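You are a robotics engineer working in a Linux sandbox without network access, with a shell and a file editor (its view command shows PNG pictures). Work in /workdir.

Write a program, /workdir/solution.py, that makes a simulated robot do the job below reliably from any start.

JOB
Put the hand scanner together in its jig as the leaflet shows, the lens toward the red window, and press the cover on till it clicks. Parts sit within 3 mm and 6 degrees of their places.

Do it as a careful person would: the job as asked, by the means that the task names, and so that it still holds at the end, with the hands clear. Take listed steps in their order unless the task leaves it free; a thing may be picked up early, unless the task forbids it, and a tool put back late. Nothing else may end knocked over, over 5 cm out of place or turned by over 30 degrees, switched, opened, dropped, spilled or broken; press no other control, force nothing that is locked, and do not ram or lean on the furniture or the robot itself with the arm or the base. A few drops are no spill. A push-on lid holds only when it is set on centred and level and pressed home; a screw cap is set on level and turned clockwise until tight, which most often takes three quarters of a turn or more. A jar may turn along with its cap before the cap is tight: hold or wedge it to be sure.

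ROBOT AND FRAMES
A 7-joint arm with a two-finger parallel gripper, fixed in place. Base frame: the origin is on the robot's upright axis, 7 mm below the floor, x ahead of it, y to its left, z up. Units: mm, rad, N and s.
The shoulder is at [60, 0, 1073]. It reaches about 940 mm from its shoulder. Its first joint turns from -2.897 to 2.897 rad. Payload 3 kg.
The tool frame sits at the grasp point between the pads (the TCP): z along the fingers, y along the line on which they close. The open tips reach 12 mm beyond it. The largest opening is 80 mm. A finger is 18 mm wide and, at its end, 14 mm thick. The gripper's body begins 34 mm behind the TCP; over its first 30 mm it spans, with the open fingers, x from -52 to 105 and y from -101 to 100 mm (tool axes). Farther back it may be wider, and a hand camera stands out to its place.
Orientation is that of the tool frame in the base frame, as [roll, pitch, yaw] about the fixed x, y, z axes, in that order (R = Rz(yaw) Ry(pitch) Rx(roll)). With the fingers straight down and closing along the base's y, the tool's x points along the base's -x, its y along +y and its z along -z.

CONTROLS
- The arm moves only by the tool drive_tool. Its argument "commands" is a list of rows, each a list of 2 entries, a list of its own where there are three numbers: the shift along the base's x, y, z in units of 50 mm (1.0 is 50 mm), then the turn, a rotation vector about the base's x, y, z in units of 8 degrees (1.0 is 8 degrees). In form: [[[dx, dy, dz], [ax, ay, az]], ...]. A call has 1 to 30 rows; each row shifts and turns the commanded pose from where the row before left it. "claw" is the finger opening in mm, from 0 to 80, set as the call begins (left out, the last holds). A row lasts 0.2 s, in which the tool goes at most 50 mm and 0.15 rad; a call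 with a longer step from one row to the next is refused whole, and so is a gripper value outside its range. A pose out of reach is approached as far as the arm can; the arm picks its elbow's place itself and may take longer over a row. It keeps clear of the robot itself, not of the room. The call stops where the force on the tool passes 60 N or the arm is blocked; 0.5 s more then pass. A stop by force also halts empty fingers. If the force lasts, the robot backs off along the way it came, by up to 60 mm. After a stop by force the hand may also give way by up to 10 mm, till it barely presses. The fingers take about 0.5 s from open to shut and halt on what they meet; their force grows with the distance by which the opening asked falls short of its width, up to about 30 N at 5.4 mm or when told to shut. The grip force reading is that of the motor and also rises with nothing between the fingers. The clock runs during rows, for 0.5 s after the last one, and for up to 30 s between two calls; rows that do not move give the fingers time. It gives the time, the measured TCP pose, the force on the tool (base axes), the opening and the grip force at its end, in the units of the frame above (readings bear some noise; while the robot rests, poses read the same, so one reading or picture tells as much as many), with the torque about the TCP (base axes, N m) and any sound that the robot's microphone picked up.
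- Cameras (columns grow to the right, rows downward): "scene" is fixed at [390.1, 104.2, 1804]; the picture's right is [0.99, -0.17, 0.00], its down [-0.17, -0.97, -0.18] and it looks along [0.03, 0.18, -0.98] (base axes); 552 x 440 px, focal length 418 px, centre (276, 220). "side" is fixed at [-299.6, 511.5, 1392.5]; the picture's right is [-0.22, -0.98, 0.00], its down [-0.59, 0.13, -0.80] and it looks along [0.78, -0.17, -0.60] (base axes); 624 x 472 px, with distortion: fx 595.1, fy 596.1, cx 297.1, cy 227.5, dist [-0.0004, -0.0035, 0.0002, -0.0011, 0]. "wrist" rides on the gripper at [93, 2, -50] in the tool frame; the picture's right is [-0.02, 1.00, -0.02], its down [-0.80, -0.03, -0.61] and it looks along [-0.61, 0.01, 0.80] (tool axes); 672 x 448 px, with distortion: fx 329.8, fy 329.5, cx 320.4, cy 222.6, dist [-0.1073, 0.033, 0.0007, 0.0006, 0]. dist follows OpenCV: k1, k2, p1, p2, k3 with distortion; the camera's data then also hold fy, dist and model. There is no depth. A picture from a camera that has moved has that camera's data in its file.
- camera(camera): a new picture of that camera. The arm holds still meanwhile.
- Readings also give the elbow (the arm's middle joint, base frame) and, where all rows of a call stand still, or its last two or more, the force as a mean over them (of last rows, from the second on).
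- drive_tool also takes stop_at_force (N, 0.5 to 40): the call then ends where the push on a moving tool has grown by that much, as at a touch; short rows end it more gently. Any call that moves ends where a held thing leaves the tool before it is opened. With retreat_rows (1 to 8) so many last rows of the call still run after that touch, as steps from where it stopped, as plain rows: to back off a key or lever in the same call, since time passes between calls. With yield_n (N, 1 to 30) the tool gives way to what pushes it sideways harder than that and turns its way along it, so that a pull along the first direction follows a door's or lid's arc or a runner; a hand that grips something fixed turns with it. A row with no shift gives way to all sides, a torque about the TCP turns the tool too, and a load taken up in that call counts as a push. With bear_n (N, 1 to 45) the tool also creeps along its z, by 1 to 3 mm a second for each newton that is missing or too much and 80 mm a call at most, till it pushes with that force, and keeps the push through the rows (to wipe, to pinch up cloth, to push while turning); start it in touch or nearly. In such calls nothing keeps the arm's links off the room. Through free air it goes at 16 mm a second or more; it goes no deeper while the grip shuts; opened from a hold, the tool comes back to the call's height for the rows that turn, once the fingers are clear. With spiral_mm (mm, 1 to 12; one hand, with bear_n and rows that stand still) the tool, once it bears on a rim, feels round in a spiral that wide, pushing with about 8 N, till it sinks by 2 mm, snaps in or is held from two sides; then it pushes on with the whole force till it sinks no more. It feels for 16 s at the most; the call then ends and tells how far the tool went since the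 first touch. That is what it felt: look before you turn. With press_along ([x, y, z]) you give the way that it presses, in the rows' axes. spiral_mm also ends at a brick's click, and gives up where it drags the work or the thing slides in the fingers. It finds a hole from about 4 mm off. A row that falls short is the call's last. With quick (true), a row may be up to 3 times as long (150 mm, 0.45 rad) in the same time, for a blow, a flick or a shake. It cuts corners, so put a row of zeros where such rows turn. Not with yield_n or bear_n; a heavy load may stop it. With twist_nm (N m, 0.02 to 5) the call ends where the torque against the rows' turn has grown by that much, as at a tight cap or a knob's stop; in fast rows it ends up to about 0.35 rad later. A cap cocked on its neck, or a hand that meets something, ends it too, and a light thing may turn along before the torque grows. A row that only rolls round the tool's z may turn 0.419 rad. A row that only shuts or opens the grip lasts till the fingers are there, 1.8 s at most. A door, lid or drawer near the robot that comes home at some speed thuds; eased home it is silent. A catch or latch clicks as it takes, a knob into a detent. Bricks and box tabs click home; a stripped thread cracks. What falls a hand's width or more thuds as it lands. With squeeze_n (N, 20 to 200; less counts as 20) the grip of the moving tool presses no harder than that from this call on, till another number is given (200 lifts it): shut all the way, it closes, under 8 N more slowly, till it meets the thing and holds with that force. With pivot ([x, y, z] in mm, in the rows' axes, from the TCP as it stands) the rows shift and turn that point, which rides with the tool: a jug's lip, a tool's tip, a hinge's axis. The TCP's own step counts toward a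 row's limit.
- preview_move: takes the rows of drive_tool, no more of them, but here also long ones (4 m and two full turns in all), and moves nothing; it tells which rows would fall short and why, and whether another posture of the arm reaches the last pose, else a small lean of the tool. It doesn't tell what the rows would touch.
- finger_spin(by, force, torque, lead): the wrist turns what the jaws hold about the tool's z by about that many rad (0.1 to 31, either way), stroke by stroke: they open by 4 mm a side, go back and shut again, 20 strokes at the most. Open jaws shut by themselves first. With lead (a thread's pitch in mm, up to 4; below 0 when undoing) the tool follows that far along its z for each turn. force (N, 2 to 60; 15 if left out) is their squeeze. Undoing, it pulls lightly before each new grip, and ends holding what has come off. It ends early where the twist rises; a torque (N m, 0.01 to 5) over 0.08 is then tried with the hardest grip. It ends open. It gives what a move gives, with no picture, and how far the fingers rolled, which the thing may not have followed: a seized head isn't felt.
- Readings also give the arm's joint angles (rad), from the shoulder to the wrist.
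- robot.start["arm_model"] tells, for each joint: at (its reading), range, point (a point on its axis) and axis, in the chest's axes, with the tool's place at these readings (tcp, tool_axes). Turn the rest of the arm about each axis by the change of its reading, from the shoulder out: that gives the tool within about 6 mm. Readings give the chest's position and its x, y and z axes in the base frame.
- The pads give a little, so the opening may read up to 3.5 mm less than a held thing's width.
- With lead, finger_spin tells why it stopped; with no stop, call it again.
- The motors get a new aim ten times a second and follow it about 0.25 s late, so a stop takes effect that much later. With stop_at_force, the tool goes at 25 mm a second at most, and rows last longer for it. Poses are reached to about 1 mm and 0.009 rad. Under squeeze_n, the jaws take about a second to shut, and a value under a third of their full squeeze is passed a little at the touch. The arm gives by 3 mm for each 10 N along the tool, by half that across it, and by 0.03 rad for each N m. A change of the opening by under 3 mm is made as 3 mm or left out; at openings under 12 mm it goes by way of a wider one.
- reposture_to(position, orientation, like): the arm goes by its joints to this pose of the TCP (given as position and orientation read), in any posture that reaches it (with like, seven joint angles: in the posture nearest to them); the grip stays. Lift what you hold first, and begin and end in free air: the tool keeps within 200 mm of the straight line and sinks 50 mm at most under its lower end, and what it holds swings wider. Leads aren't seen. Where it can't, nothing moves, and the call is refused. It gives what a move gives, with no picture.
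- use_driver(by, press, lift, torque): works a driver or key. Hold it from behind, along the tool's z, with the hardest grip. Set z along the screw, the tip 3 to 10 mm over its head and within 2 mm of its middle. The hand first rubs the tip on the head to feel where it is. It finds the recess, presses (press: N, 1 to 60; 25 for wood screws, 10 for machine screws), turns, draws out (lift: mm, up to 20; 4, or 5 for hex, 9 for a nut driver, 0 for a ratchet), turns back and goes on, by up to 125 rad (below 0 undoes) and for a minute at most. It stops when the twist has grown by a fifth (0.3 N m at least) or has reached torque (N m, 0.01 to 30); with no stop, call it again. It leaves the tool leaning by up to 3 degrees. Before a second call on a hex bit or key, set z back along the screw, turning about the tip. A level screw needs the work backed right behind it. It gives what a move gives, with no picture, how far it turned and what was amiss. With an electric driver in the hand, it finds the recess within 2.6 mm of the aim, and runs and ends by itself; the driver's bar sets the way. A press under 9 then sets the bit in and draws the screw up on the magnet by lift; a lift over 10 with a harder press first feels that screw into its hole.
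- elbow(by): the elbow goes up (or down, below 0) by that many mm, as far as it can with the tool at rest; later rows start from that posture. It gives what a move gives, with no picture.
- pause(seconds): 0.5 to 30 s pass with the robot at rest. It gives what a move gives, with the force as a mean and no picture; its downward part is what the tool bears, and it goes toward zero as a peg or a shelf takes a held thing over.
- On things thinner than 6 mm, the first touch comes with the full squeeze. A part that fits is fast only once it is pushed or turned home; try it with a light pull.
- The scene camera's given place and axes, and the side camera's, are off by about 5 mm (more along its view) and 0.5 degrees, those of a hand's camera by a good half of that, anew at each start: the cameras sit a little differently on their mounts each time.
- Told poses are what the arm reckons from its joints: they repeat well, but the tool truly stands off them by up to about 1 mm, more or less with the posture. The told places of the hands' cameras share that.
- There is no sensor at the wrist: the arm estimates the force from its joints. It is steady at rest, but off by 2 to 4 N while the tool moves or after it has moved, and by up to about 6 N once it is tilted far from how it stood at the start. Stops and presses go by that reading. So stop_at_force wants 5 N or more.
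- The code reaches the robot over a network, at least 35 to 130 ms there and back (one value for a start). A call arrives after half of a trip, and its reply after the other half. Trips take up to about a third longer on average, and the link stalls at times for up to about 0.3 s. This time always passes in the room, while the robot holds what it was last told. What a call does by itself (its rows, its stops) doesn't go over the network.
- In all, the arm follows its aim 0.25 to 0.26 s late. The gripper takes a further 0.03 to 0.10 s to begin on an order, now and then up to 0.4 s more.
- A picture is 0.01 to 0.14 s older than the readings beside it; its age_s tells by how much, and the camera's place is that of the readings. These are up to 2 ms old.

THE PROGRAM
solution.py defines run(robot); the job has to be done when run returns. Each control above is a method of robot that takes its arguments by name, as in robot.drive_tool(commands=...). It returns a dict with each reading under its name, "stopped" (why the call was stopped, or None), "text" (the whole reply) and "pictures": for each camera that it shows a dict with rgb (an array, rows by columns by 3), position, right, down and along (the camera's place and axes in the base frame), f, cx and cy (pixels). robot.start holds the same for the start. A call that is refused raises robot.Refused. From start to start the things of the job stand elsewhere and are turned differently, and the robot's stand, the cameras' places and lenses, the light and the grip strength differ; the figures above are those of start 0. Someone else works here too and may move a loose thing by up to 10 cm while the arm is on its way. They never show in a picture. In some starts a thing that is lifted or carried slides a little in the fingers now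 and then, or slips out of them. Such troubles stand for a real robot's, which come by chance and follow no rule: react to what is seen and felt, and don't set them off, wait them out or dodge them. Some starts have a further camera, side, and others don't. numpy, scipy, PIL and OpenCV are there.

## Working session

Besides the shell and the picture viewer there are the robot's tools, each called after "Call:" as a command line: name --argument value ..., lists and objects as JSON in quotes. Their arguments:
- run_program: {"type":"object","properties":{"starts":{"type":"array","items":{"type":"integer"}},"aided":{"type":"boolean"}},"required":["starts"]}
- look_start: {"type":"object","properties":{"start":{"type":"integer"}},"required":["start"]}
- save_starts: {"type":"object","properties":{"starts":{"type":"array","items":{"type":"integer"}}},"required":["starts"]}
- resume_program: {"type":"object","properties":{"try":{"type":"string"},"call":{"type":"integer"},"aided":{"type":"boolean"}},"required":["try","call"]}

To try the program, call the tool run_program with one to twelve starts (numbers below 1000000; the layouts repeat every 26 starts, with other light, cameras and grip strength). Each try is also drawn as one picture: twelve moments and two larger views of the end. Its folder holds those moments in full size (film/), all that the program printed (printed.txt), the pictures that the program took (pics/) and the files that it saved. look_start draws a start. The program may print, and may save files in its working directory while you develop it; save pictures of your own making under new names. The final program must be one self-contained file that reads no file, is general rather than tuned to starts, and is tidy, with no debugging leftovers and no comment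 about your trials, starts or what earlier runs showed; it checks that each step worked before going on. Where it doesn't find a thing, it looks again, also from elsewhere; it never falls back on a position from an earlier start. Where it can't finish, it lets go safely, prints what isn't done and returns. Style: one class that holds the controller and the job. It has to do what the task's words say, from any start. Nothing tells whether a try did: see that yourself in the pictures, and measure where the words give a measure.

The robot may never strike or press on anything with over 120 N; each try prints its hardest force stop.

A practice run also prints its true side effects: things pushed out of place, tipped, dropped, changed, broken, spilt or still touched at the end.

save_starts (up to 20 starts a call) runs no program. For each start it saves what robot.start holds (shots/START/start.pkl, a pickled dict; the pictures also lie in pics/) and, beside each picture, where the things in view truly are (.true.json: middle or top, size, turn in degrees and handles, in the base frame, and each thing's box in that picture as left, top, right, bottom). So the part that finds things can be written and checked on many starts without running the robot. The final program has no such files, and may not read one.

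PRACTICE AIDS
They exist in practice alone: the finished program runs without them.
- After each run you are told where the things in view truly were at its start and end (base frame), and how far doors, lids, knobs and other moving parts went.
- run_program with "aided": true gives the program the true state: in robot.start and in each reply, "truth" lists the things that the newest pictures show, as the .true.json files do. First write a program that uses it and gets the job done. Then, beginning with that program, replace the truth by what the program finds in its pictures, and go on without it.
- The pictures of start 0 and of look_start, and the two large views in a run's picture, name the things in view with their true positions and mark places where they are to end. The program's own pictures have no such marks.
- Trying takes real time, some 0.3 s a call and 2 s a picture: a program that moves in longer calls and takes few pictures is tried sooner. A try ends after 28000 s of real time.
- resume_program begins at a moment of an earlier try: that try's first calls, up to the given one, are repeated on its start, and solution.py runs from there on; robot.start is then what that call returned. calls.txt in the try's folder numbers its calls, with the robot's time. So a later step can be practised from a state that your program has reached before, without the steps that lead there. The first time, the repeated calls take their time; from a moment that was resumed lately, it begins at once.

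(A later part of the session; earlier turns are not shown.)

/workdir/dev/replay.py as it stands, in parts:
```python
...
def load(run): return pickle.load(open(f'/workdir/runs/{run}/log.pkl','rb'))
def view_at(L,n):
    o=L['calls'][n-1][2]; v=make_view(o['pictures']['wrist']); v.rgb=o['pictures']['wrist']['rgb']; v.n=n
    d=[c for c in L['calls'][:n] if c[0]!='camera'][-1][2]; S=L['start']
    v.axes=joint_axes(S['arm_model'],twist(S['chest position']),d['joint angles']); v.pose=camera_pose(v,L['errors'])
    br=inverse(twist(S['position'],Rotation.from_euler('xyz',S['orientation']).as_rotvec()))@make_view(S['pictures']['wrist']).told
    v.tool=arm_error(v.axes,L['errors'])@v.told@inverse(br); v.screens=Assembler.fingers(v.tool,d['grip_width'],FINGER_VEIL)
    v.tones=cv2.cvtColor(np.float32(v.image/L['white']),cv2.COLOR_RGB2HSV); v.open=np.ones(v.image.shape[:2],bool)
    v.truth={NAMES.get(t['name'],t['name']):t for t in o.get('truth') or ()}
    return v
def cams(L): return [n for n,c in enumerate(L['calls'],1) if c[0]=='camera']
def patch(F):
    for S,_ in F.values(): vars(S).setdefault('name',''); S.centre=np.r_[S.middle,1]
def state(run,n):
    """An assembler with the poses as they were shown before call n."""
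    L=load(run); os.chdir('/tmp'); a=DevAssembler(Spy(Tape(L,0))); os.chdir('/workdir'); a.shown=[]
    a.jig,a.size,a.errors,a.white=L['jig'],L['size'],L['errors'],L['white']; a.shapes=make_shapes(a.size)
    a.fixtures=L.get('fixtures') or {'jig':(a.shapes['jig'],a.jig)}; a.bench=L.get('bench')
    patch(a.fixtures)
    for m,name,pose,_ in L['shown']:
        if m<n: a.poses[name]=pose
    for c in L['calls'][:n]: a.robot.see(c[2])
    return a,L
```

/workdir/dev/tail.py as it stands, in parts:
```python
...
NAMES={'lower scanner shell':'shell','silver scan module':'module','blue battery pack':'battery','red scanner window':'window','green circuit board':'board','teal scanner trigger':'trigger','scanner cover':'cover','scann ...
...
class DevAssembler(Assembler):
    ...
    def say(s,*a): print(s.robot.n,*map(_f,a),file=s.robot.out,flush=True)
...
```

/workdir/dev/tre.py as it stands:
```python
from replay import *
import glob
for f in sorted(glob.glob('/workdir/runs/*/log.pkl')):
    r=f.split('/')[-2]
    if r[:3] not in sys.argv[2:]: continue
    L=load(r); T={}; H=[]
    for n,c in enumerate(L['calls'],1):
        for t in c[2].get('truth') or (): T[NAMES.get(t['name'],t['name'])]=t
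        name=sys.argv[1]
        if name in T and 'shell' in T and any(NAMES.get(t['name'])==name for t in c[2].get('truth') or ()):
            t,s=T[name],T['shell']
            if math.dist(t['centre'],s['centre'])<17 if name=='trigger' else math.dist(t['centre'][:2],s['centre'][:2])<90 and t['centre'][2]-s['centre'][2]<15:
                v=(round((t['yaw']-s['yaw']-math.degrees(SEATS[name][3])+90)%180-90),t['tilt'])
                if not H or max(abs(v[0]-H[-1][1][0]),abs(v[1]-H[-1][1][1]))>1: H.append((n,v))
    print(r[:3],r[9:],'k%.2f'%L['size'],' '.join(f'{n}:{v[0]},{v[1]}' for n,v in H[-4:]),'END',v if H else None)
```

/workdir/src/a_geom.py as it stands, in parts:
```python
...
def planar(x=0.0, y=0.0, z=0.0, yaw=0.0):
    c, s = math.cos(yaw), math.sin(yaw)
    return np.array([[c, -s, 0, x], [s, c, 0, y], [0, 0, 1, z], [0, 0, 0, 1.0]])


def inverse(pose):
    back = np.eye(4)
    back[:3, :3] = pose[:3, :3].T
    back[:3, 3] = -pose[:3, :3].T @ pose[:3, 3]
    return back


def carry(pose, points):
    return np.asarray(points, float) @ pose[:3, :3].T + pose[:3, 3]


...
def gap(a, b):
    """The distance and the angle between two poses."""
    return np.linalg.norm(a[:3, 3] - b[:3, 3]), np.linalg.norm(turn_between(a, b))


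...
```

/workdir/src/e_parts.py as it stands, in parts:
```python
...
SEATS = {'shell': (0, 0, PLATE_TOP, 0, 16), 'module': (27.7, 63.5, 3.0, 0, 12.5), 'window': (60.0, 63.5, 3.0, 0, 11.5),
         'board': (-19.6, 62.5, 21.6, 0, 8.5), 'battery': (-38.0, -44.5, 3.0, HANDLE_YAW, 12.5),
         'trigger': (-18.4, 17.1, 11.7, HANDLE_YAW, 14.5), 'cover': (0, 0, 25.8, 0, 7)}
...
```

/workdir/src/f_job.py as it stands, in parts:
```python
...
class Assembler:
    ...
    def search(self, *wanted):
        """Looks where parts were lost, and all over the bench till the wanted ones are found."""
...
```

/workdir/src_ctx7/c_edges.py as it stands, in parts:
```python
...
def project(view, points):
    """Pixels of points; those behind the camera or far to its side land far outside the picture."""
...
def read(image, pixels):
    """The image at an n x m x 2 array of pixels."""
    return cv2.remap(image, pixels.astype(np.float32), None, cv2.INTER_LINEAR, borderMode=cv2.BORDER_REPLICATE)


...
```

```bash
cd /workdir; grep -v " still " runs/042_start74/say.txt | grep "window\|PLAN\|pinched\|pressed\|pushed" | grep -v "refit\|held" | cut -c1-150 | head -50; echo; grep -v " still " runs/042_start81/say.txt | grep "window\|PLAN\|pinched\|pressed\|TROUBLE" | grep -v "held" | awk '/sits window/{f=1} f' | cut -c1-150 | head -24; cd dev; python3 tre.py window 042
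```

```text
33 found window 0.85 [true [-0.6 0.9 -1.2] -0.1 0] 0.19
38 at window [true [-0.4 1.2 -0.5] -0.1 0]
38 PLAN shell 0.45 45.97 63.97 0 [-25.4 6.2 17.3] 0.00 76.20
67 PLAN module 1.22 41.57 59.57 0 [2.8 -3.0 34.4] 0.00 89.89
98 PLAN window 5.31 3.00 21.00 9.99 [0.0 0.0 44.7] 0.00 89.97
132 sits window [[0.3 2.2 0.6]] 0.69 True [true [0.3 1.9 -4.0] 0.3 16]
165 PLAN board 2.08 14.59 32.59 0 [0.0 -2.2 17.1] 0.00 89.90
194 PLAN battery 6.32 70.35 80.00 0 [3.4 0.0 39.5] 10.00 166.09
239 pressed -0.00 [-11.2 -12.5 48.8] False
246 PLAN trigger 2.46 22.58 40.58 0 [20.0 -6.8 28.8] 0.00 -14.17
291 pinched 2.20 [-1.1 0.6 0.6]
299 sits window [[-0.9 1.3 0.7]] 14.91 False [true [-10.4 17.3 13.0] -0.7 90]
306 pinched 0.00 [0.2 0.7 1.2]
314 sits window [[-0.0 -1.1 0.2]] 10.29 False [true [-12.5 16.0 12.9] -0.2 90]
319 pinched 0.00 [0.0 -0.5 2.1]
327 sits window [[0.1 -0.7 -0.0]] 9.69 False [true [-12.3 16.5 12.7] 0.9 90]
333 pinched 0.00 [1.0 0.6 1.5]
341 sits window [[-1.2 0.7 0.9]] 16.62 False [true [-10.6 16.6 13.1] -1.3 90]
347 pinched 0.00 [0.2 0.4 1.7]
355 sits window [[-0.0 -0.9 -0.0]] 10.28 False [true [-12.3 16.2 12.7] 0.5 90]
360 pinched 0.00 [0.1 -0.2 1.4]
368 sits window [[-1.0 0.5 0.6]] 15.85 False [true [-10.7 16.7 12.9] -0.2 90]
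373 pinched 0.00 [0.0 -0.8 1.4]
381 sits window [[-1.1 0.9 0.3]] 16.25 False [true [-10.4 16.9 12.6] -0.9 90]
387 pinched 0.00 [-0.9 1.5 0.7]
395 sits window [[-1.2 0.7 0.8]] 17.05 False [true [-10.5 16.7 13.0] -0.9 90]
402 pinched 0.00 [0.4 -0.3 0.4]
410 sits window [[-1.2 0.9 0.4]] 16.77 False [true [-10.4 16.9 12.6] -0.8 90]
416 pinched 0.00 [0.7 1.2 1.3]
424 sits window [[-1.2 1.6 -0.2]] 16.68 False [true [-9.9 17.5 12.0] -0.2 90]
432 pinched 0.00 [0.1 0.4 2.3]
440 sits window [[-1.2 1.2 0.1]] 16.78 False [true [-10.2 17.1 12.3] -0.0 90]
446 pinched 0.00 [0.8 0.7 1.5]
454 sits window [[-1.2 1.3 -0.3]] 16.55 False [true [-10.2 17.2 11.9] -0.2 90]
460 pinched 0.00 [-0.1 -0.6 1.6]
468 sits window [[-1.2 0.8 -0.1]] 16.61 False [true [-10.4 16.9 12.1] -0.0 90]
474 pinched 0.00 [-0.6 0.2 1.1]
482 sits window [[-1.2 0.5 0.2]] 16.76 False [true [-10.6 16.5 12.4] -0.5 90]
488 pinched 0.00 [-0.4 1.1 2.1]
496 sits window [[-1.1 0.8 0.8]] 16.51 False [true [-10.5 16.8 13.0] -1.2 90]

137 sits window [[-0.9 2.2 0.6]] 3.41 True [true [1.1 0.6 -4.1] 176.2 16]
137 PLAN board 11.11 13.56 31.56 0 [-0.0 -5.9 19.6] 20.00 -90.24
169 PLAN battery 6.87 18.85 36.85 0 [-0.0 -17.1 40.1] 30.00 76.29
215 pressed 0.26 [-14.6 -16.4 49.6] False
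222 PLAN trigger 3.87 20.99 38.99 0 [18.6 -6.3 28.9] 0.00 -13.67
259 refit window 0.57 0.65 [0.2 -0.1 0.0] 0.16 spill 0.00
259 PLAN cover 1.87 42.72 60.72 0 [-28.7 -15.0 15.5] 0.00 76.20
302 TROUBLE the cover does not go in
325 refit window 0.47 0.68 [-0.4 0.3 -1.1] 0.27 spill 0.00
333 pinched 1.80 [-0.9 1.1 -0.1]
341 refit window 0.41 0.78 [-3.4 -2.7 1.0] 4.84 spill 0.00
341 TROUBLE the window is not where it was
351 askew window 0.45
351 found window 0.77 [true [1.0 -0.3 -0.2] -1.3 35] 144.77
351 PLAN window 9.15 2.79 20.79 9.18 [0.0 15.7 41.6] 20.00 89.82
354 refit window 0.81 0.87 [0.4 0.4 -0.0] 35.29 spill 0.00
357 refit window 0.78 0.99 [-0.1 -0.1 0.0] 35.57 spill 0.00
360 refit window 0.79 0.92 [-0.2 -0.0 -0.0] 35.42 spill 0.00
363 refit window 0.69 0.82 [-0.3 0.2 0.4] 35.39 spill 0.00
385 refit window 0.82 0.82 [0.3 0.2 -1.1] 0.17 spill 0.00
385 sits window [[0.1 0.8 -0.3]] 0.54 True [true [0.9 0.0 -1.0] -179.9 0]
385 PLAN trigger 4.28 20.99 38.99 0 [18.6 -6.3 28.9] 0.00 165.98
429 refit window 0.80 0.59 [0.1 -0.5 0.7] 0.58 spill 0.00
429 PLAN cover 1.98 42.72 60.72 0 [-28.7 -15.0 15.5] 0.00 75.98
042 136 k0.90 126:1,1 END (0, 0)
042 74 k1.00 125:0,16 292:-1,18 END (-1, 18)
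042 75 k0.88 128:0,0 END (0, 0)
042 77 k0.92 217:0,2 219:0,0 END (0, 0)
042 79 k1.00 189:0,0 END (0, 0)
042 80 k0.93 126:1,0 END (1, 0)
042 81 k0.93 300:3,38 303:4,35 333:0,36 378:-1,1 END (-1, 0)
042 82 k0.87 155:1,0 157:0,3 159:0,1 END (0, 0)
042 83 k0.96 124:-1,1 END (-1, 0)
042 86 k0.88 154:0,1 END (0, 0)
042 87 k0.93 300:-1,90 END (-1, 90)
042 88 k0.99 157:1,1 END (0, 0)
```

```bash
cd /workdir; for r in 74 81; do grep -v " still " runs/042_start$r/say.txt | awk '/PLAN window/{f=1} f; /sits window/{exit}' | grep -v "refit" | cut -c1-150; done; cd dev; cat > t6.py <<'E'
from replay import *
import re
ims=[]
for r in sys.argv[1:]:
    L=load(r); say=open(f'/workdir/runs/{r}/say.txt').read(); n1=int(re.search(r'^(\d+) sits window',say,re.M)[1]); J=inverse(L['jig'])
    for n in range(n1-10,n1+1):
        c=L['calls'][n-1]; o=c[2]
        if c[0]=='drive_tool' and n<n1-3: print(n,{k:(len(v),np.sum(v,0)[0]*50) if k=='commands' else v for k,v in c[1].items()},carry(J,o['position']),o.get('grip_width'),[(carry(J,x['centre']),x['yaw'],x['tilt']) for x in o['truth'] if 'window' in x['name']])
    row=[]
    for n in [n for n in cams(L) if n<=n1][-3:]:
        v=view_at(L,n); u=project(v,carry(L['jig'],L['size']*np.array([60,63,30]))).astype(int)
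        row.append(cv2.resize(cv2.getRectSubPix(v.rgb,(150,150),tuple(map(float,u))),None,fx=3,fy=3,interpolation=cv2.INTER_CUBIC))
    ims.append(np.hstack(row))
cv2.imwrite('/tmp/a.png',np.vstack(ims)[...,::-1])
E
python3 t6.py 042_start74 042_start81 042_start79
```

```text
98 PLAN window 5.31 3.00 21.00 9.99 [0.0 0.0 44.7] 0.00 89.97
111 grip 2.20 3.00 47.80 [-0.1 -0.1 1.5]
113 held window 0.73 1 [-0.0 -0.8 3.7] [-1.3 0.0 -0.3]
116 held window 0.81 1 [0.1 -0.6 0.2] [0.9 0.0 0.2]
119 held window 0.86 1 [0.0 -0.1 0.2] [0.3 -0.0 -0.1]
121 aimed [0.1 0.4 6.3] [-0.1 -0.2 0.0]
123 lowered [0.5 0.3 1.5] False [-0.3 -0.4 1.8]
124 held window 0.86 1 [-0.0 0.0 -0.4] [-0.0 0.0 -0.1]
132 sits window [[0.3 2.2 0.6]] 0.69 True [true [0.3 1.9 -4.0] 0.3 16]
102 PLAN window 5.11 2.79 20.79 9.18 [0.0 0.0 41.8] 0.00 89.62
115 grip 1.80 2.79 61.10 [0.4 0.9 -0.5]
117 held window 0.91 1 [-0.1 -1.0 -0.3] [-0.1 0.0 0.0]
120 held window 0.80 1 [0.1 0.1 -0.7] [0.1 -0.0 -0.5]
123 held window 0.85 1 [0.0 0.1 0.4] [-0.0 0.0 -0.5]
127 aimed [-2.6 -2.3 4.5] [-0.0 -0.2 -0.5]
128 lowered [-2.8 -2.6 1.3] False [0.1 0.6 1.2]
129 held window 0.88 1 [-0.0 -0.3 -0.3] [0.4 0.0 -0.2]
137 sits window [[-0.9 2.2 0.6]] 3.41 True [true [1.1 0.6 -4.1] 176.2 16]
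122 {'commands': (7, array([ 0. ,  0. , -6.3])), 'stop_at_force': 6} [61.7 59.6 72. ] 2.2 [(array([61.3, 60.9, 46. ]), -40.0, 0)]
123 {'commands': (1, array([0. , 0. , 1.9]))} [61.9 59.9 73.3] 2.2 [(array([62. , 60.1, 48. ]), -40.0, 0)]
125 {'commands': (3, array([0., 0., 0.])), 'claw': 12.0} [62.5 59.9 73.5] 12.2 [(array([61.6, 63.7, 37. ]), -40.0, 16)]
126 {'commands': (6, array([ 0.2, -0.1, 15. ]))} [62.3 59.9 88.4] 12.2 [(array([61.6, 63.7, 37. ]), -40.0, 16)]
128 {'commands': (8, array([-19.3,  12. ,  53.5])), 'claw': 80} [ 39.3  56.4 141.7] 79.9 [(array([61.6, 63.7, 37. ]), -40.0, 16)]
127 {'commands': (2, array([-1.,  0.,  0.]))} [53.  56.3 66.7] 1.8 [(array([52.6, 55.8, 43.5]), 132.0, 1)]
128 {'commands': (5, array([ 0. ,  0. , -4.5])), 'stop_at_force': 6} [52.7 55.9 63.5] 1.8 [(array([52.6, 55.8, 40.5]), 132.0, 1)]
130 {'commands': (3, array([0., 0., 0.])), 'claw': 12.0} [52.6 55.8 62.5] 12.0 [(array([54.7, 59.3, 34.5]), 134.0, 16)]
131 {'commands': (7, array([-0.1,  0.1, 21. ]))} [52.5 55.9 83. ] 12.0 [(array([54.7, 59.3, 34.5]), 134.0, 16)]
133 {'commands': (8, array([-24.8,   4.6,  48.1])), 'claw': 80} [ 31.8  41.1 131.3] 79.6 [(array([54.7, 59.3, 34.5]), 134.0, 16)]
186 {'commands': (2, array([1., 0., 0.]))} [60.1 62.8 69.4] 2.1 [(array([60.9, 63. , 45.6]), -41.0, 0)]
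187 {'commands': (5, array([ 0. ,  0. , -4.7])), 'stop_at_force': 6} [59.9 62.5 65.7] 2.1 [(array([60.9, 63. , 41.6]), -41.0, 0)]
189 {'commands': (3, array([0., 0., 0.])), 'claw': 12.0} [59.9 62.7 65.8] 12.0 [(array([60.2, 63.7, 32.6]), -41.0, 0)]
190 {'commands': (7, array([ 0.1, -0.1, 21. ]))} [59.8 63.  86.6] 12.0 [(array([60.2, 63.7, 32.6]), -41.0, 0)]
192 {'commands': (8, array([-23.5,   7.7,  43. ])), 'claw': 80} [ 37.3  53.7 129.9] 80.1 [(array([60.2, 63.7, 32.6]), -41.0, 0)]
```

View /tmp/a.png

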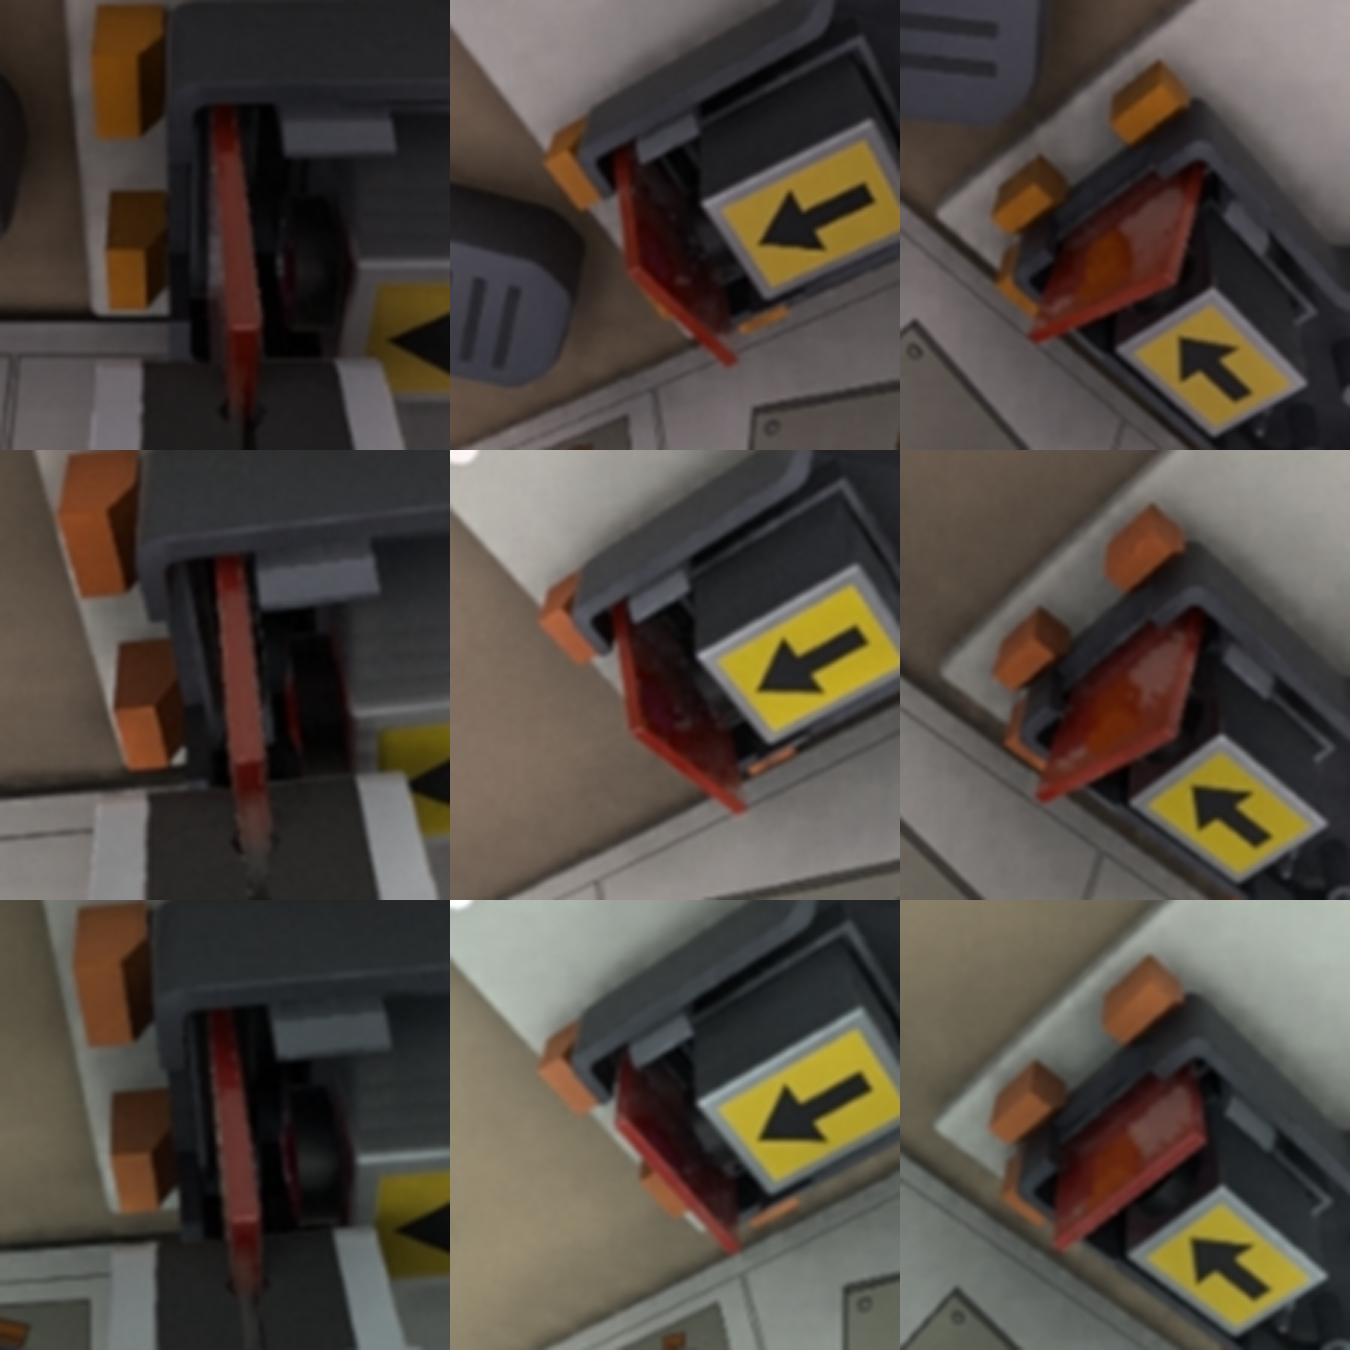

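```bash
cd /workdir; grep -n "^def fit_edge_on" -A34 src/*.py | cut -d- -f3-; cd dev; cat > t7.py <<'E'
from replay import *
L=load(sys.argv[1]); J=inverse(L['jig'])
for n in range(int(sys.argv[3]),int(sys.argv[4])+1):
    c=L['calls'][n-1]; o=c[2]
    if c[0]=='drive_tool': print(n,*[(len(v),np.sum(v,0)[0]*50) if k=='commands' else (k,v) for k,v in c[1].items()],o['position'],o['contact_force'],o.get('grip_width'),[(carry(J,x['centre']).round(1).tolist(),x['yaw'],x['tilt']) for x in o['truth'] if sys.argv[2] in x['name']],(o['stopped'] or '')[:40])
E
python3 t7.py 042_start81 window 119 128; echo; python3 t7.py 042_start74 window 108 123; echo;  python3 t7.py 042_start74 window 289 296; grep -h "aimed" ../runs/0{27,28,30,39,42}_*/say.txt | tr -d '[]' | awk '{m=($3<0?-$3:$3); n=($4<0?-$4:$4); if(n>m)m=n; h[int(m*4)/4]++} END{for(k in h) print k,h[k]}' | sort -n | tr '\n' ';'
```

```text
src/e_parts.py:341:def fit_edge_on(view, shape, guess, others):
    """The pose and match of the window when it is held by its faces: a red line that ends at its foot."""
    pad, eye, slack = view.tool[:3, 1], view.pose[:3, 3], np.diag(np.square([0.15, 0.15, 0.5, 0.003, 0.003, 0.003]))
    slack[:3, :3] += 2 ** 2 * np.outer(pad, pad)
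    slack[3:, 3:] += 0.01 ** 2 * (np.eye(3) - np.outer(pad, pad))
    pose = best_nudge([view], shape, guess, np.outer(np.linspace(-2, 2, 9), np.r_[pad, 0, 0, 0]), others)
    pose, heights = fit_pose([view], shape, pose, slack, others)[0], np.arange(10, -18, -0.25)
    line = carry(pose, lattice([0], [np.sign(carry(inverse(pose), eye)[1]) * shape.half[1]], heights))
    votes = read(np.float32(paint_of(view, shape.name)), project(view, line)[None])[0] - 0.5
    for screen, place in [*view.screens, *others]:
        votes[hidden_by(screen, place, eye, line)] = 0
    foot = heights[(np.cumsum(votes) - 0.5 * np.abs(heights)).argmax()]
    return fit_pose([view], shape, pose @ planar(z=foot), slack, others)


# ---------------------------------------------------------------------------- seats and grips

# Where each part sits, the shell in the jig and the others in the shell, and how far it sinks
# from where it first could touch its guides.
SEATS = {'shell': (0, 0, PLATE_TOP, 0, 16), 'module': (27.7, 63.5, 3.0, 0, 12.5), 'window': (60.0, 63.5, 3.0, 0, 11.5),
         'board': (-19.6, 62.5, 21.6, 0, 8.5), 'battery': (-38.0, -44.5, 3.0, HANDLE_YAW, 12.5),
         'trigger': (-18.4, 17.1, 11.7, HANDLE_YAW, 14.5), 'cover': (0, 0, 25.8, 0, 7)}
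# The parts that have to be pressed home, and the points on their tops to press.
PUSH_FITS = {'battery': [(0, 0, 39.5)], 'cover': [(-15, 25, 24.8), (15, 63, 24.8), (-38, -44, 26.1)]}
TIP = 12.0
SAG = 10.0
BENCH_HEIGHT = 740.0
CLUTTER = 40.0
DOWN = np.diag([-1.0, 1.0, -1.0, 1.0])
NO_PLAN = Record(cost=math.inf)


def changed(record, **fields):
    return Record(**{**vars(record), **fields})

119 (28, array([-66.7, 255.8,  33.3])) ('stop_at_force', 15) [595.8, 464.3, 831.0] [-0.4, 1.6, -0.5] 1.8 [([57.5, 56.6, 68.5], 133.0, 1)] 
122 (4, array([  0.3,  -0.2, -19. ])) ('stop_at_force', 15) [596.1, 464.4, 813.7] [-0.9, -0.5, 1.5] 1.8 [([58.2, 57.3, 50.5], 132.0, 1)] 
124 (3, array([ 0. ,  0.2, -5.8])) [596.9, 464.5, 813.4] [-3.8, -1.9, 11.1] 1.8 [([58.2, 57.3, 50.5], 132.0, 1)] 
125 (2, array([-2.,  2.,  0.])) [596.3, 465.7, 813.4] [-1.4, -4.6, 11.9] 1.8 [([57.5, 58.0, 50.5], 132.0, 2)] 
126 (2, array([-2.,  1.,  0.])) [595.5, 466.4, 813.3] [1.4, -4.1, 12.3] 1.8 [([56.8, 58.7, 50.5], 132.0, 2)] 
127 (2, array([-1.,  0.,  0.])) [591.6, 467.1, 806.2] [-0.8, 0.8, -0.2] 1.8 [([52.6, 55.8, 43.5], 132.0, 1)] 
128 (5, array([ 0. ,  0. , -4.5])) ('stop_at_force', 6) [591.2, 467.0, 803.0] [0.1, 0.6, 1.2] 1.8 [([52.6, 55.8, 40.5], 132.0, 1)] 

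108 (3, array([  0.3,   0.4, -20. ])) ('claw', 20.997786366551004) [696.6, 228.7, 814.0] [0.2, -0.4, 1.4] 21.0 [([285.6, -41.5, 25.0], 52.0, 0)] 
109 (8, array([ -0.3,  -0.4, -30. ])) ('stop_at_force', 6) [695.5, 228.6, 784.2] [0.1, -0.2, 1.4] 21.0 [([285.6, -41.5, 25.0], 52.0, 0)] 
111 (3, array([0., 0., 0.])) ('claw', 0.0) [695.5, 228.6, 784.2] [-0.1, -0.1, 1.5] 2.2 [([284.9, -40.7, 25.0], 52.0, 3)] 
112 (7, array([ 0.,  0., 21.])) [695.7, 228.2, 805.2] [0.2, -1.6, 0.8] 2.2 [([285.7, -40.1, 46.0], 52.0, 2)] 
115 (30, array([-106.4,  221.7,   29.4])) ('stop_at_force', 15) [589.1, 450.1, 835.0] [-0.1, 0.0, 2.1] 2.2 [([61.3, 60.9, 75.0], -40.0, 1)] 
118 (4, array([  0.8,  -0.2, -17.4])) ('stop_at_force', 15) [589.7, 449.3, 817.8] [0.7, -0.4, 0.8] 2.2 [([62.1, 61.5, 58.0], -40.0, 0)] 
120 (3, array([ 0.2, -0.2, -5.7])) [589.3, 449.5, 812.1] [0.5, 0.5, 1.8] 2.2 [([62.1, 61.5, 53.0], -40.0, 0)] 
121 (2, array([-1., -1.,  0.])) [588.6, 449.2, 812.1] [0.5, 0.1, 1.8] 2.2 [([61.3, 60.9, 53.0], -40.0, 0)] 
122 (7, array([ 0. ,  0. , -6.3])) ('stop_at_force', 6) [588.5, 448.8, 806.0] [-0.4, -0.1, 2.2] 2.2 [([61.3, 60.9, 46.0], -40.0, 0)] 
123 (1, array([0. , 0. , 1.9])) [588.8, 448.9, 807.3] [-0.3, -0.4, 1.8] 2.2 [([62.0, 60.1, 48.0], -40.0, 0)] 

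289 (2, array([0., 1., 0.])) [574.3, 434.1, 808.1] [0.5, 1.5, 1.3] 31.6 [([61.6, 63.7, 37.0], -40.0, 16)] 
290 (18, array([  0.,   0., -18.])) ('stop_at_force', 6) [574.3, 434.1, 789.8] [-0.8, 0.3, 0.5] 31.6 [([61.6, 63.7, 37.0], -40.0, 16)] 
291 (3, array([0., 0., 0.])) ('claw', 0.0) [574.3, 434.2, 789.8] [-1.1, 0.6, 0.6] 2.2 [([60.2, 63.8, 37.0], -41.0, 16)] 
292 (3, array([0., 0., 0.])) ('claw', 14.0) [574.3, 434.3, 789.8] [-1.1, 0.3, 0.7] 14.1 [([56.6, 63.4, 37.0], -41.0, 18)] 
293 (4, array([ 0.,  0., 25.])) [574.4, 434.2, 814.2] [0.5, 1.2, 0.0] 14.1 [([55.2, 63.5, 61.0], -36.0, 18)] 
295 (8, array([-6.1, 27. , 59. ])) ('claw', 80) [569.0, 461.3, 873.7] [0.8, -1.6, 1.3] 79.9 [([83.8, 57.6, 19.0], -40.0, 90)] 
0 108;0.25 164;0.5 171;0.75 14;1 9;1.25 1;2.5 2;2.75 1;3 2;3.25 2;3.75 1;4 2;
```

```bash
cd /workdir; cd dev; export OMP_NUM_THREADS=1 OPENBLAS_NUM_THREADS=1; cat > mkwin.py <<'E'
# collects the two-view checks of the window in its slot
from replay import *
import glob,re
out=[]
for f in sorted(glob.glob('/workdir/runs/*/log.pkl')):
    r=f.split('/')[-2]
    if r[:3] not in('027','028','030','039','042'): continue
    L=load(r); say=open(f'/workdir/runs/{r}/say.txt').read(); C=cams(L); T={}; TT={}; patch(L['fixtures']); cnt=0
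    for n,c in enumerate(L['calls'],1):
        for t in c[2].get('truth') or (): T[NAMES.get(t['name'])]=t
        TT[n]=dict(T)
    for m in re.finditer(r'^(\d+) refit window (\S+) (\S+).*\n\d+ (sits window|refit board|TROUBLE the window is not|out of sight board)',say,re.M):
        n=int(m[1]); poses={}
        for k,name,P,_ in L['shown']:
            if k<n or k==n and name in('shell','module'): poses[name]=P
        seat=poses['shell']@planar(*L['size']*np.array(SEATS['window'][:3]))
        if gap(seat,poses['window'])[0]>16: continue
        cnt+=1
        if cnt>5: break
        poses['window']=seat; views=[view_at(L,k) for k in C[C.index(n)-1:C.index(n)+1]]
        for v in views: v.pic=L['calls'][v.n-1][2]['pictures']['wrist']
        t=TT[n]['window']; err=(carry(inverse(seat),t['centre'])-(0,0,20.4*L['size']))
        out.append(dict(run=r,n=n,match=float(m[2]),paint=m[3],tilt=t['tilt'],err=err,poses=poses,views=[dict(pic=v.pic,pose=v.pose,tool=v.tool,screens=[p for _,p in v.screens]) for v in views],**{k:L[k] for k in('jig','size','white','bench')},fixtures={k:L['fixtures'][k][1] for k in('jig',)},start={k:v for k,v in L['start'].items() if k!='pictures'}))
pickle.dump(out,open('win.pkl','wb')); print(len(out))
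good=[o for o in out if o['tilt']<6 and np.linalg.norm(o['err'])<4]
print('good',np.percentile([o['match'] for o in good],[0,2,5,10,25,50]).round(2).tolist())
print([(o['run'][9:],o['n'],o['match'],o['paint'],o['tilt']) for o in out if not(o['tilt']<6 and np.linalg.norm(o['err'])<4)])
E
python3 mkwin.py; grep -n "^def paint_of" -B22 -A10 ../src/e_parts.py | cut -d- -f2- | grep -v "^ON_\|^RESTS\|^HALF\|^   *'" ; grep -n "^def best_nudge" -A14 ../src/*.py | cut -d- -f3-
```

```text
129
good [0.73, 0.74, 0.76, 0.77, 0.79, 0.81]
[('49', 228, 0.82, '0.72', 9), ('52', 117, 0.81, '0.69', 9), ('59', 292, 0.84, '0.98', 9), ('60', 127, 0.82, '0.87', 9), ('78', 135, 0.44, '0.00', 90), ('78', 149, 0.51, '0.00', 90), ('78', 165, 0.44, '0.00', 90), ('78', 180, 0.44, '0.01', 90), ('78', 195, 0.45, '0.01', 90), ('74', 132, 0.47, '0.76', 16), ('74', 285, 0.58, '0.68', 16), ('74', 299, 0.46, '0.18', 90), ('74', 314, 0.5, '0.26', 90), ('74', 327, 0.48, '0.22', 90), ('81', 137, 0.45, '0.84', 16), ('81', 259, 0.57, '0.65', 16), ('81', 325, 0.47, '0.68', 35), ('81', 341, 0.41, '0.78', 35), ('87', 307, 0.76, '0.85', 90), ('87', 597, 0.74, '0.78', 90)]


# Hue range in degrees and least saturation, with the jig's plate taken as white: as a rule, and
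# where glare or what lies behind pales the colour.
COLOURS = {'module': [(38, 68, 0.55), (40, 68, 0.4)], 'window': [(-25, 19, 0.5), (-30, 24, 0.42)],
UPRIGHT, UPSIDE_DOWN = np.eye(4), twist(turn=(PI, 0, 0))
# The ways in which a part may lie, and those in which it may be set down on its way to upright.
LYING, LEANING = [2, 2, 0.3, 0.004, 0.004, 0.1], [2, 2, 1.5, 0.015, 0.015, 0.1]
SITTING, ASKEW = [2, 2, 1, 0.001, 0.001, 0.02], [3, 3, 3, 0.1, 0.1, 0.1]


96:def paint_of(view, name, pale=True):
    """The pixels that have a part's colour."""
    hue, saturation, value = np.moveaxis(view.tones, 2, 0)
    if name not in COLOURS:
        slate = (np.abs(hue - 230) < 40) & (saturation > 0.04) & (value < 0.72)
        return (saturation < 0.42) & ((value < 0.25) | slate)
    low, high, least = COLOURS[name][pale]
    return ((hue - low) % 360 < high - low) & (saturation > least) & (value > (0.35 if name == 'module' else 0.1))


def standing_out(view, others):
../src/c_edges.py:156:def best_nudge(views, shape, pose, nudges, others=(), blur=1.0):
    """The pose after that one of the small twists which lays most of the drawing on edges."""
    score = np.zeros(len(nudges))
    for edges in edges_in(views, shape, pose, others):
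        moves = twist_rows(edges, pose[:3, 3])
        keep = slice(None, None, 1 + len(moves) // 350)
        offsets = moves[keep].astype(np.float32) @ nudges.T.astype(np.float32)
        reach = int(min(np.abs(offsets).max() + 2, 60))
        strength = edge_profiles(edges, reach)[0][keep] * edges.weight[keep, None]
        strength = ndimage.gaussian_filter1d(strength, 2 * blur, axis=1, mode='constant')
        columns = np.clip(np.rint(2 * offsets).astype(int) + 2 * reach, 0, 4 * reach)
        score += np.take_along_axis(strength, columns, 1).sum(0)
    sizes = np.linalg.norm(nudges * np.repeat([1, shape.radius], 3), axis=1)
    best = nudges[((score + 1) * (1 - 0.005 * sizes)).argmax()]
    return nudged(pose, best[:3], best[3:])
```

```bash
cd /workdir; wc -l src/*.py; grep -n "    def " src/f_job.py
```

```text
   219 src/a_geom.py
   117 src/b_draw.py
   195 src/c_edges.py
    84 src/d_find.py
   443 src/e_parts.py
   936 src/f_job.py
  1994 total
8:    def __init__(self, robot):
22:    def listen(self, reply):
26:    def note(self, reply):
32:    def tool(self):
36:    def force(self):
40:    def opening(self):
44:    def ahead(self):
48:    def posture(self, tool):
55:    def steps(start, end, stride):
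61:    def rows(aims):
65:    def follow(self, aims, settle=0, **options):
86:    def shift(self, by, stride=30, **options):
89:    def move(self, goal, stride=30, **options):
93:    def centre(self, goal, carried=UPRIGHT):
101:    def sink(self, depth, force):
108:    def touch(self, point):
113:    def set_claw(self, opening):
116:    def wrist(self, tool):
121:    def strain(self, tool):
138:    def things(self, *left_out):
144:    def fingers(tool, opening, shape=FINGER):
147:    def limbs(self, tool):
150:    def room_at(self, tool, opening):
157:    def route(self, corners, opening, ends, reach):
160:        def fits(tool, margin=0):
178:    def can_follow(self, route):
183:    def best_route(self, goal, opening):
199:    def travel(self, *goals, **options):
220:    def unwind(self):
236:    def way_up(tool):
240:    def rise(self):
248:    def snap(self):
255:    def develop(self, view):
269:    def look_at(self, point, distance, heading=0.0, tilt=0.65):
280:    def find_jig(self):
282:        def glances():
300:    def survey(self):
335:    def feel_height(self, views):
351:    def floor(self, point):
360:    def screens(self, name):
363:    def forget(self, name):
366:    def take_stock(self, views):
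381:    def find(self, name, views):
384:        def rated(match, pose):
391:        def best_of(places, *known):
412:    def search(self, *wanted):
414:        def look_round(spot, distance, headings, tilt=0.6):
427:    def refit(self, name, views, slack=LEANING, fresh=1):
454:    def in_slot(self, pose):
461:    def refit_held(self, view):
489:    def seats(self, name):
498:    def seated(self, name, above=0.0):
509:    def riders(self, name):
513:    def crowding(self, tool, openings, things):
529:    def closes_freely(self, name, grip, tool):
536:    def transfers(self, name, grips, start, goal, count=1, bare=False):
538:        def ease(grip, lean):
567:    def plan_home(self, name, start):
572:    def free_spots(self, name, pose):
589:    def plan_place(self, name, rest, plans, onward):
592:        def cost_at(goal, plan):
611:    def plan_aside(self, name):
614:        def turnings(start, rest, count=1):
618:        def onward(rests):
622:        def stages():
635:    def plan_drag(self, name):
655:    def in_the_way(self, name):
663:    def pick(self, name, plan):
702:    def let_go(self):
711:    def lower(self, goal, depth, beyond=6):
720:    def height_over(self, goal):
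723:    def drag(self, name):
726:        def blocked(distance):
751:    def set_aside(self, name):
766:    def make_room(self, name):
768:        def distance(other):
776:    def insert(self, name, plan):
803:    def inspect(self, name):
809:    def right_window(self):
825:    def press(self, name):
843:    def done(self, name):
849:    def due(self):
853:    def ready_for_cover(self):
862:    def advance(self, name):
890:    def back_off(self):
904:    def put_down(self):
912:    def attempt(self, step, *arguments):
922:    def work(self):
```

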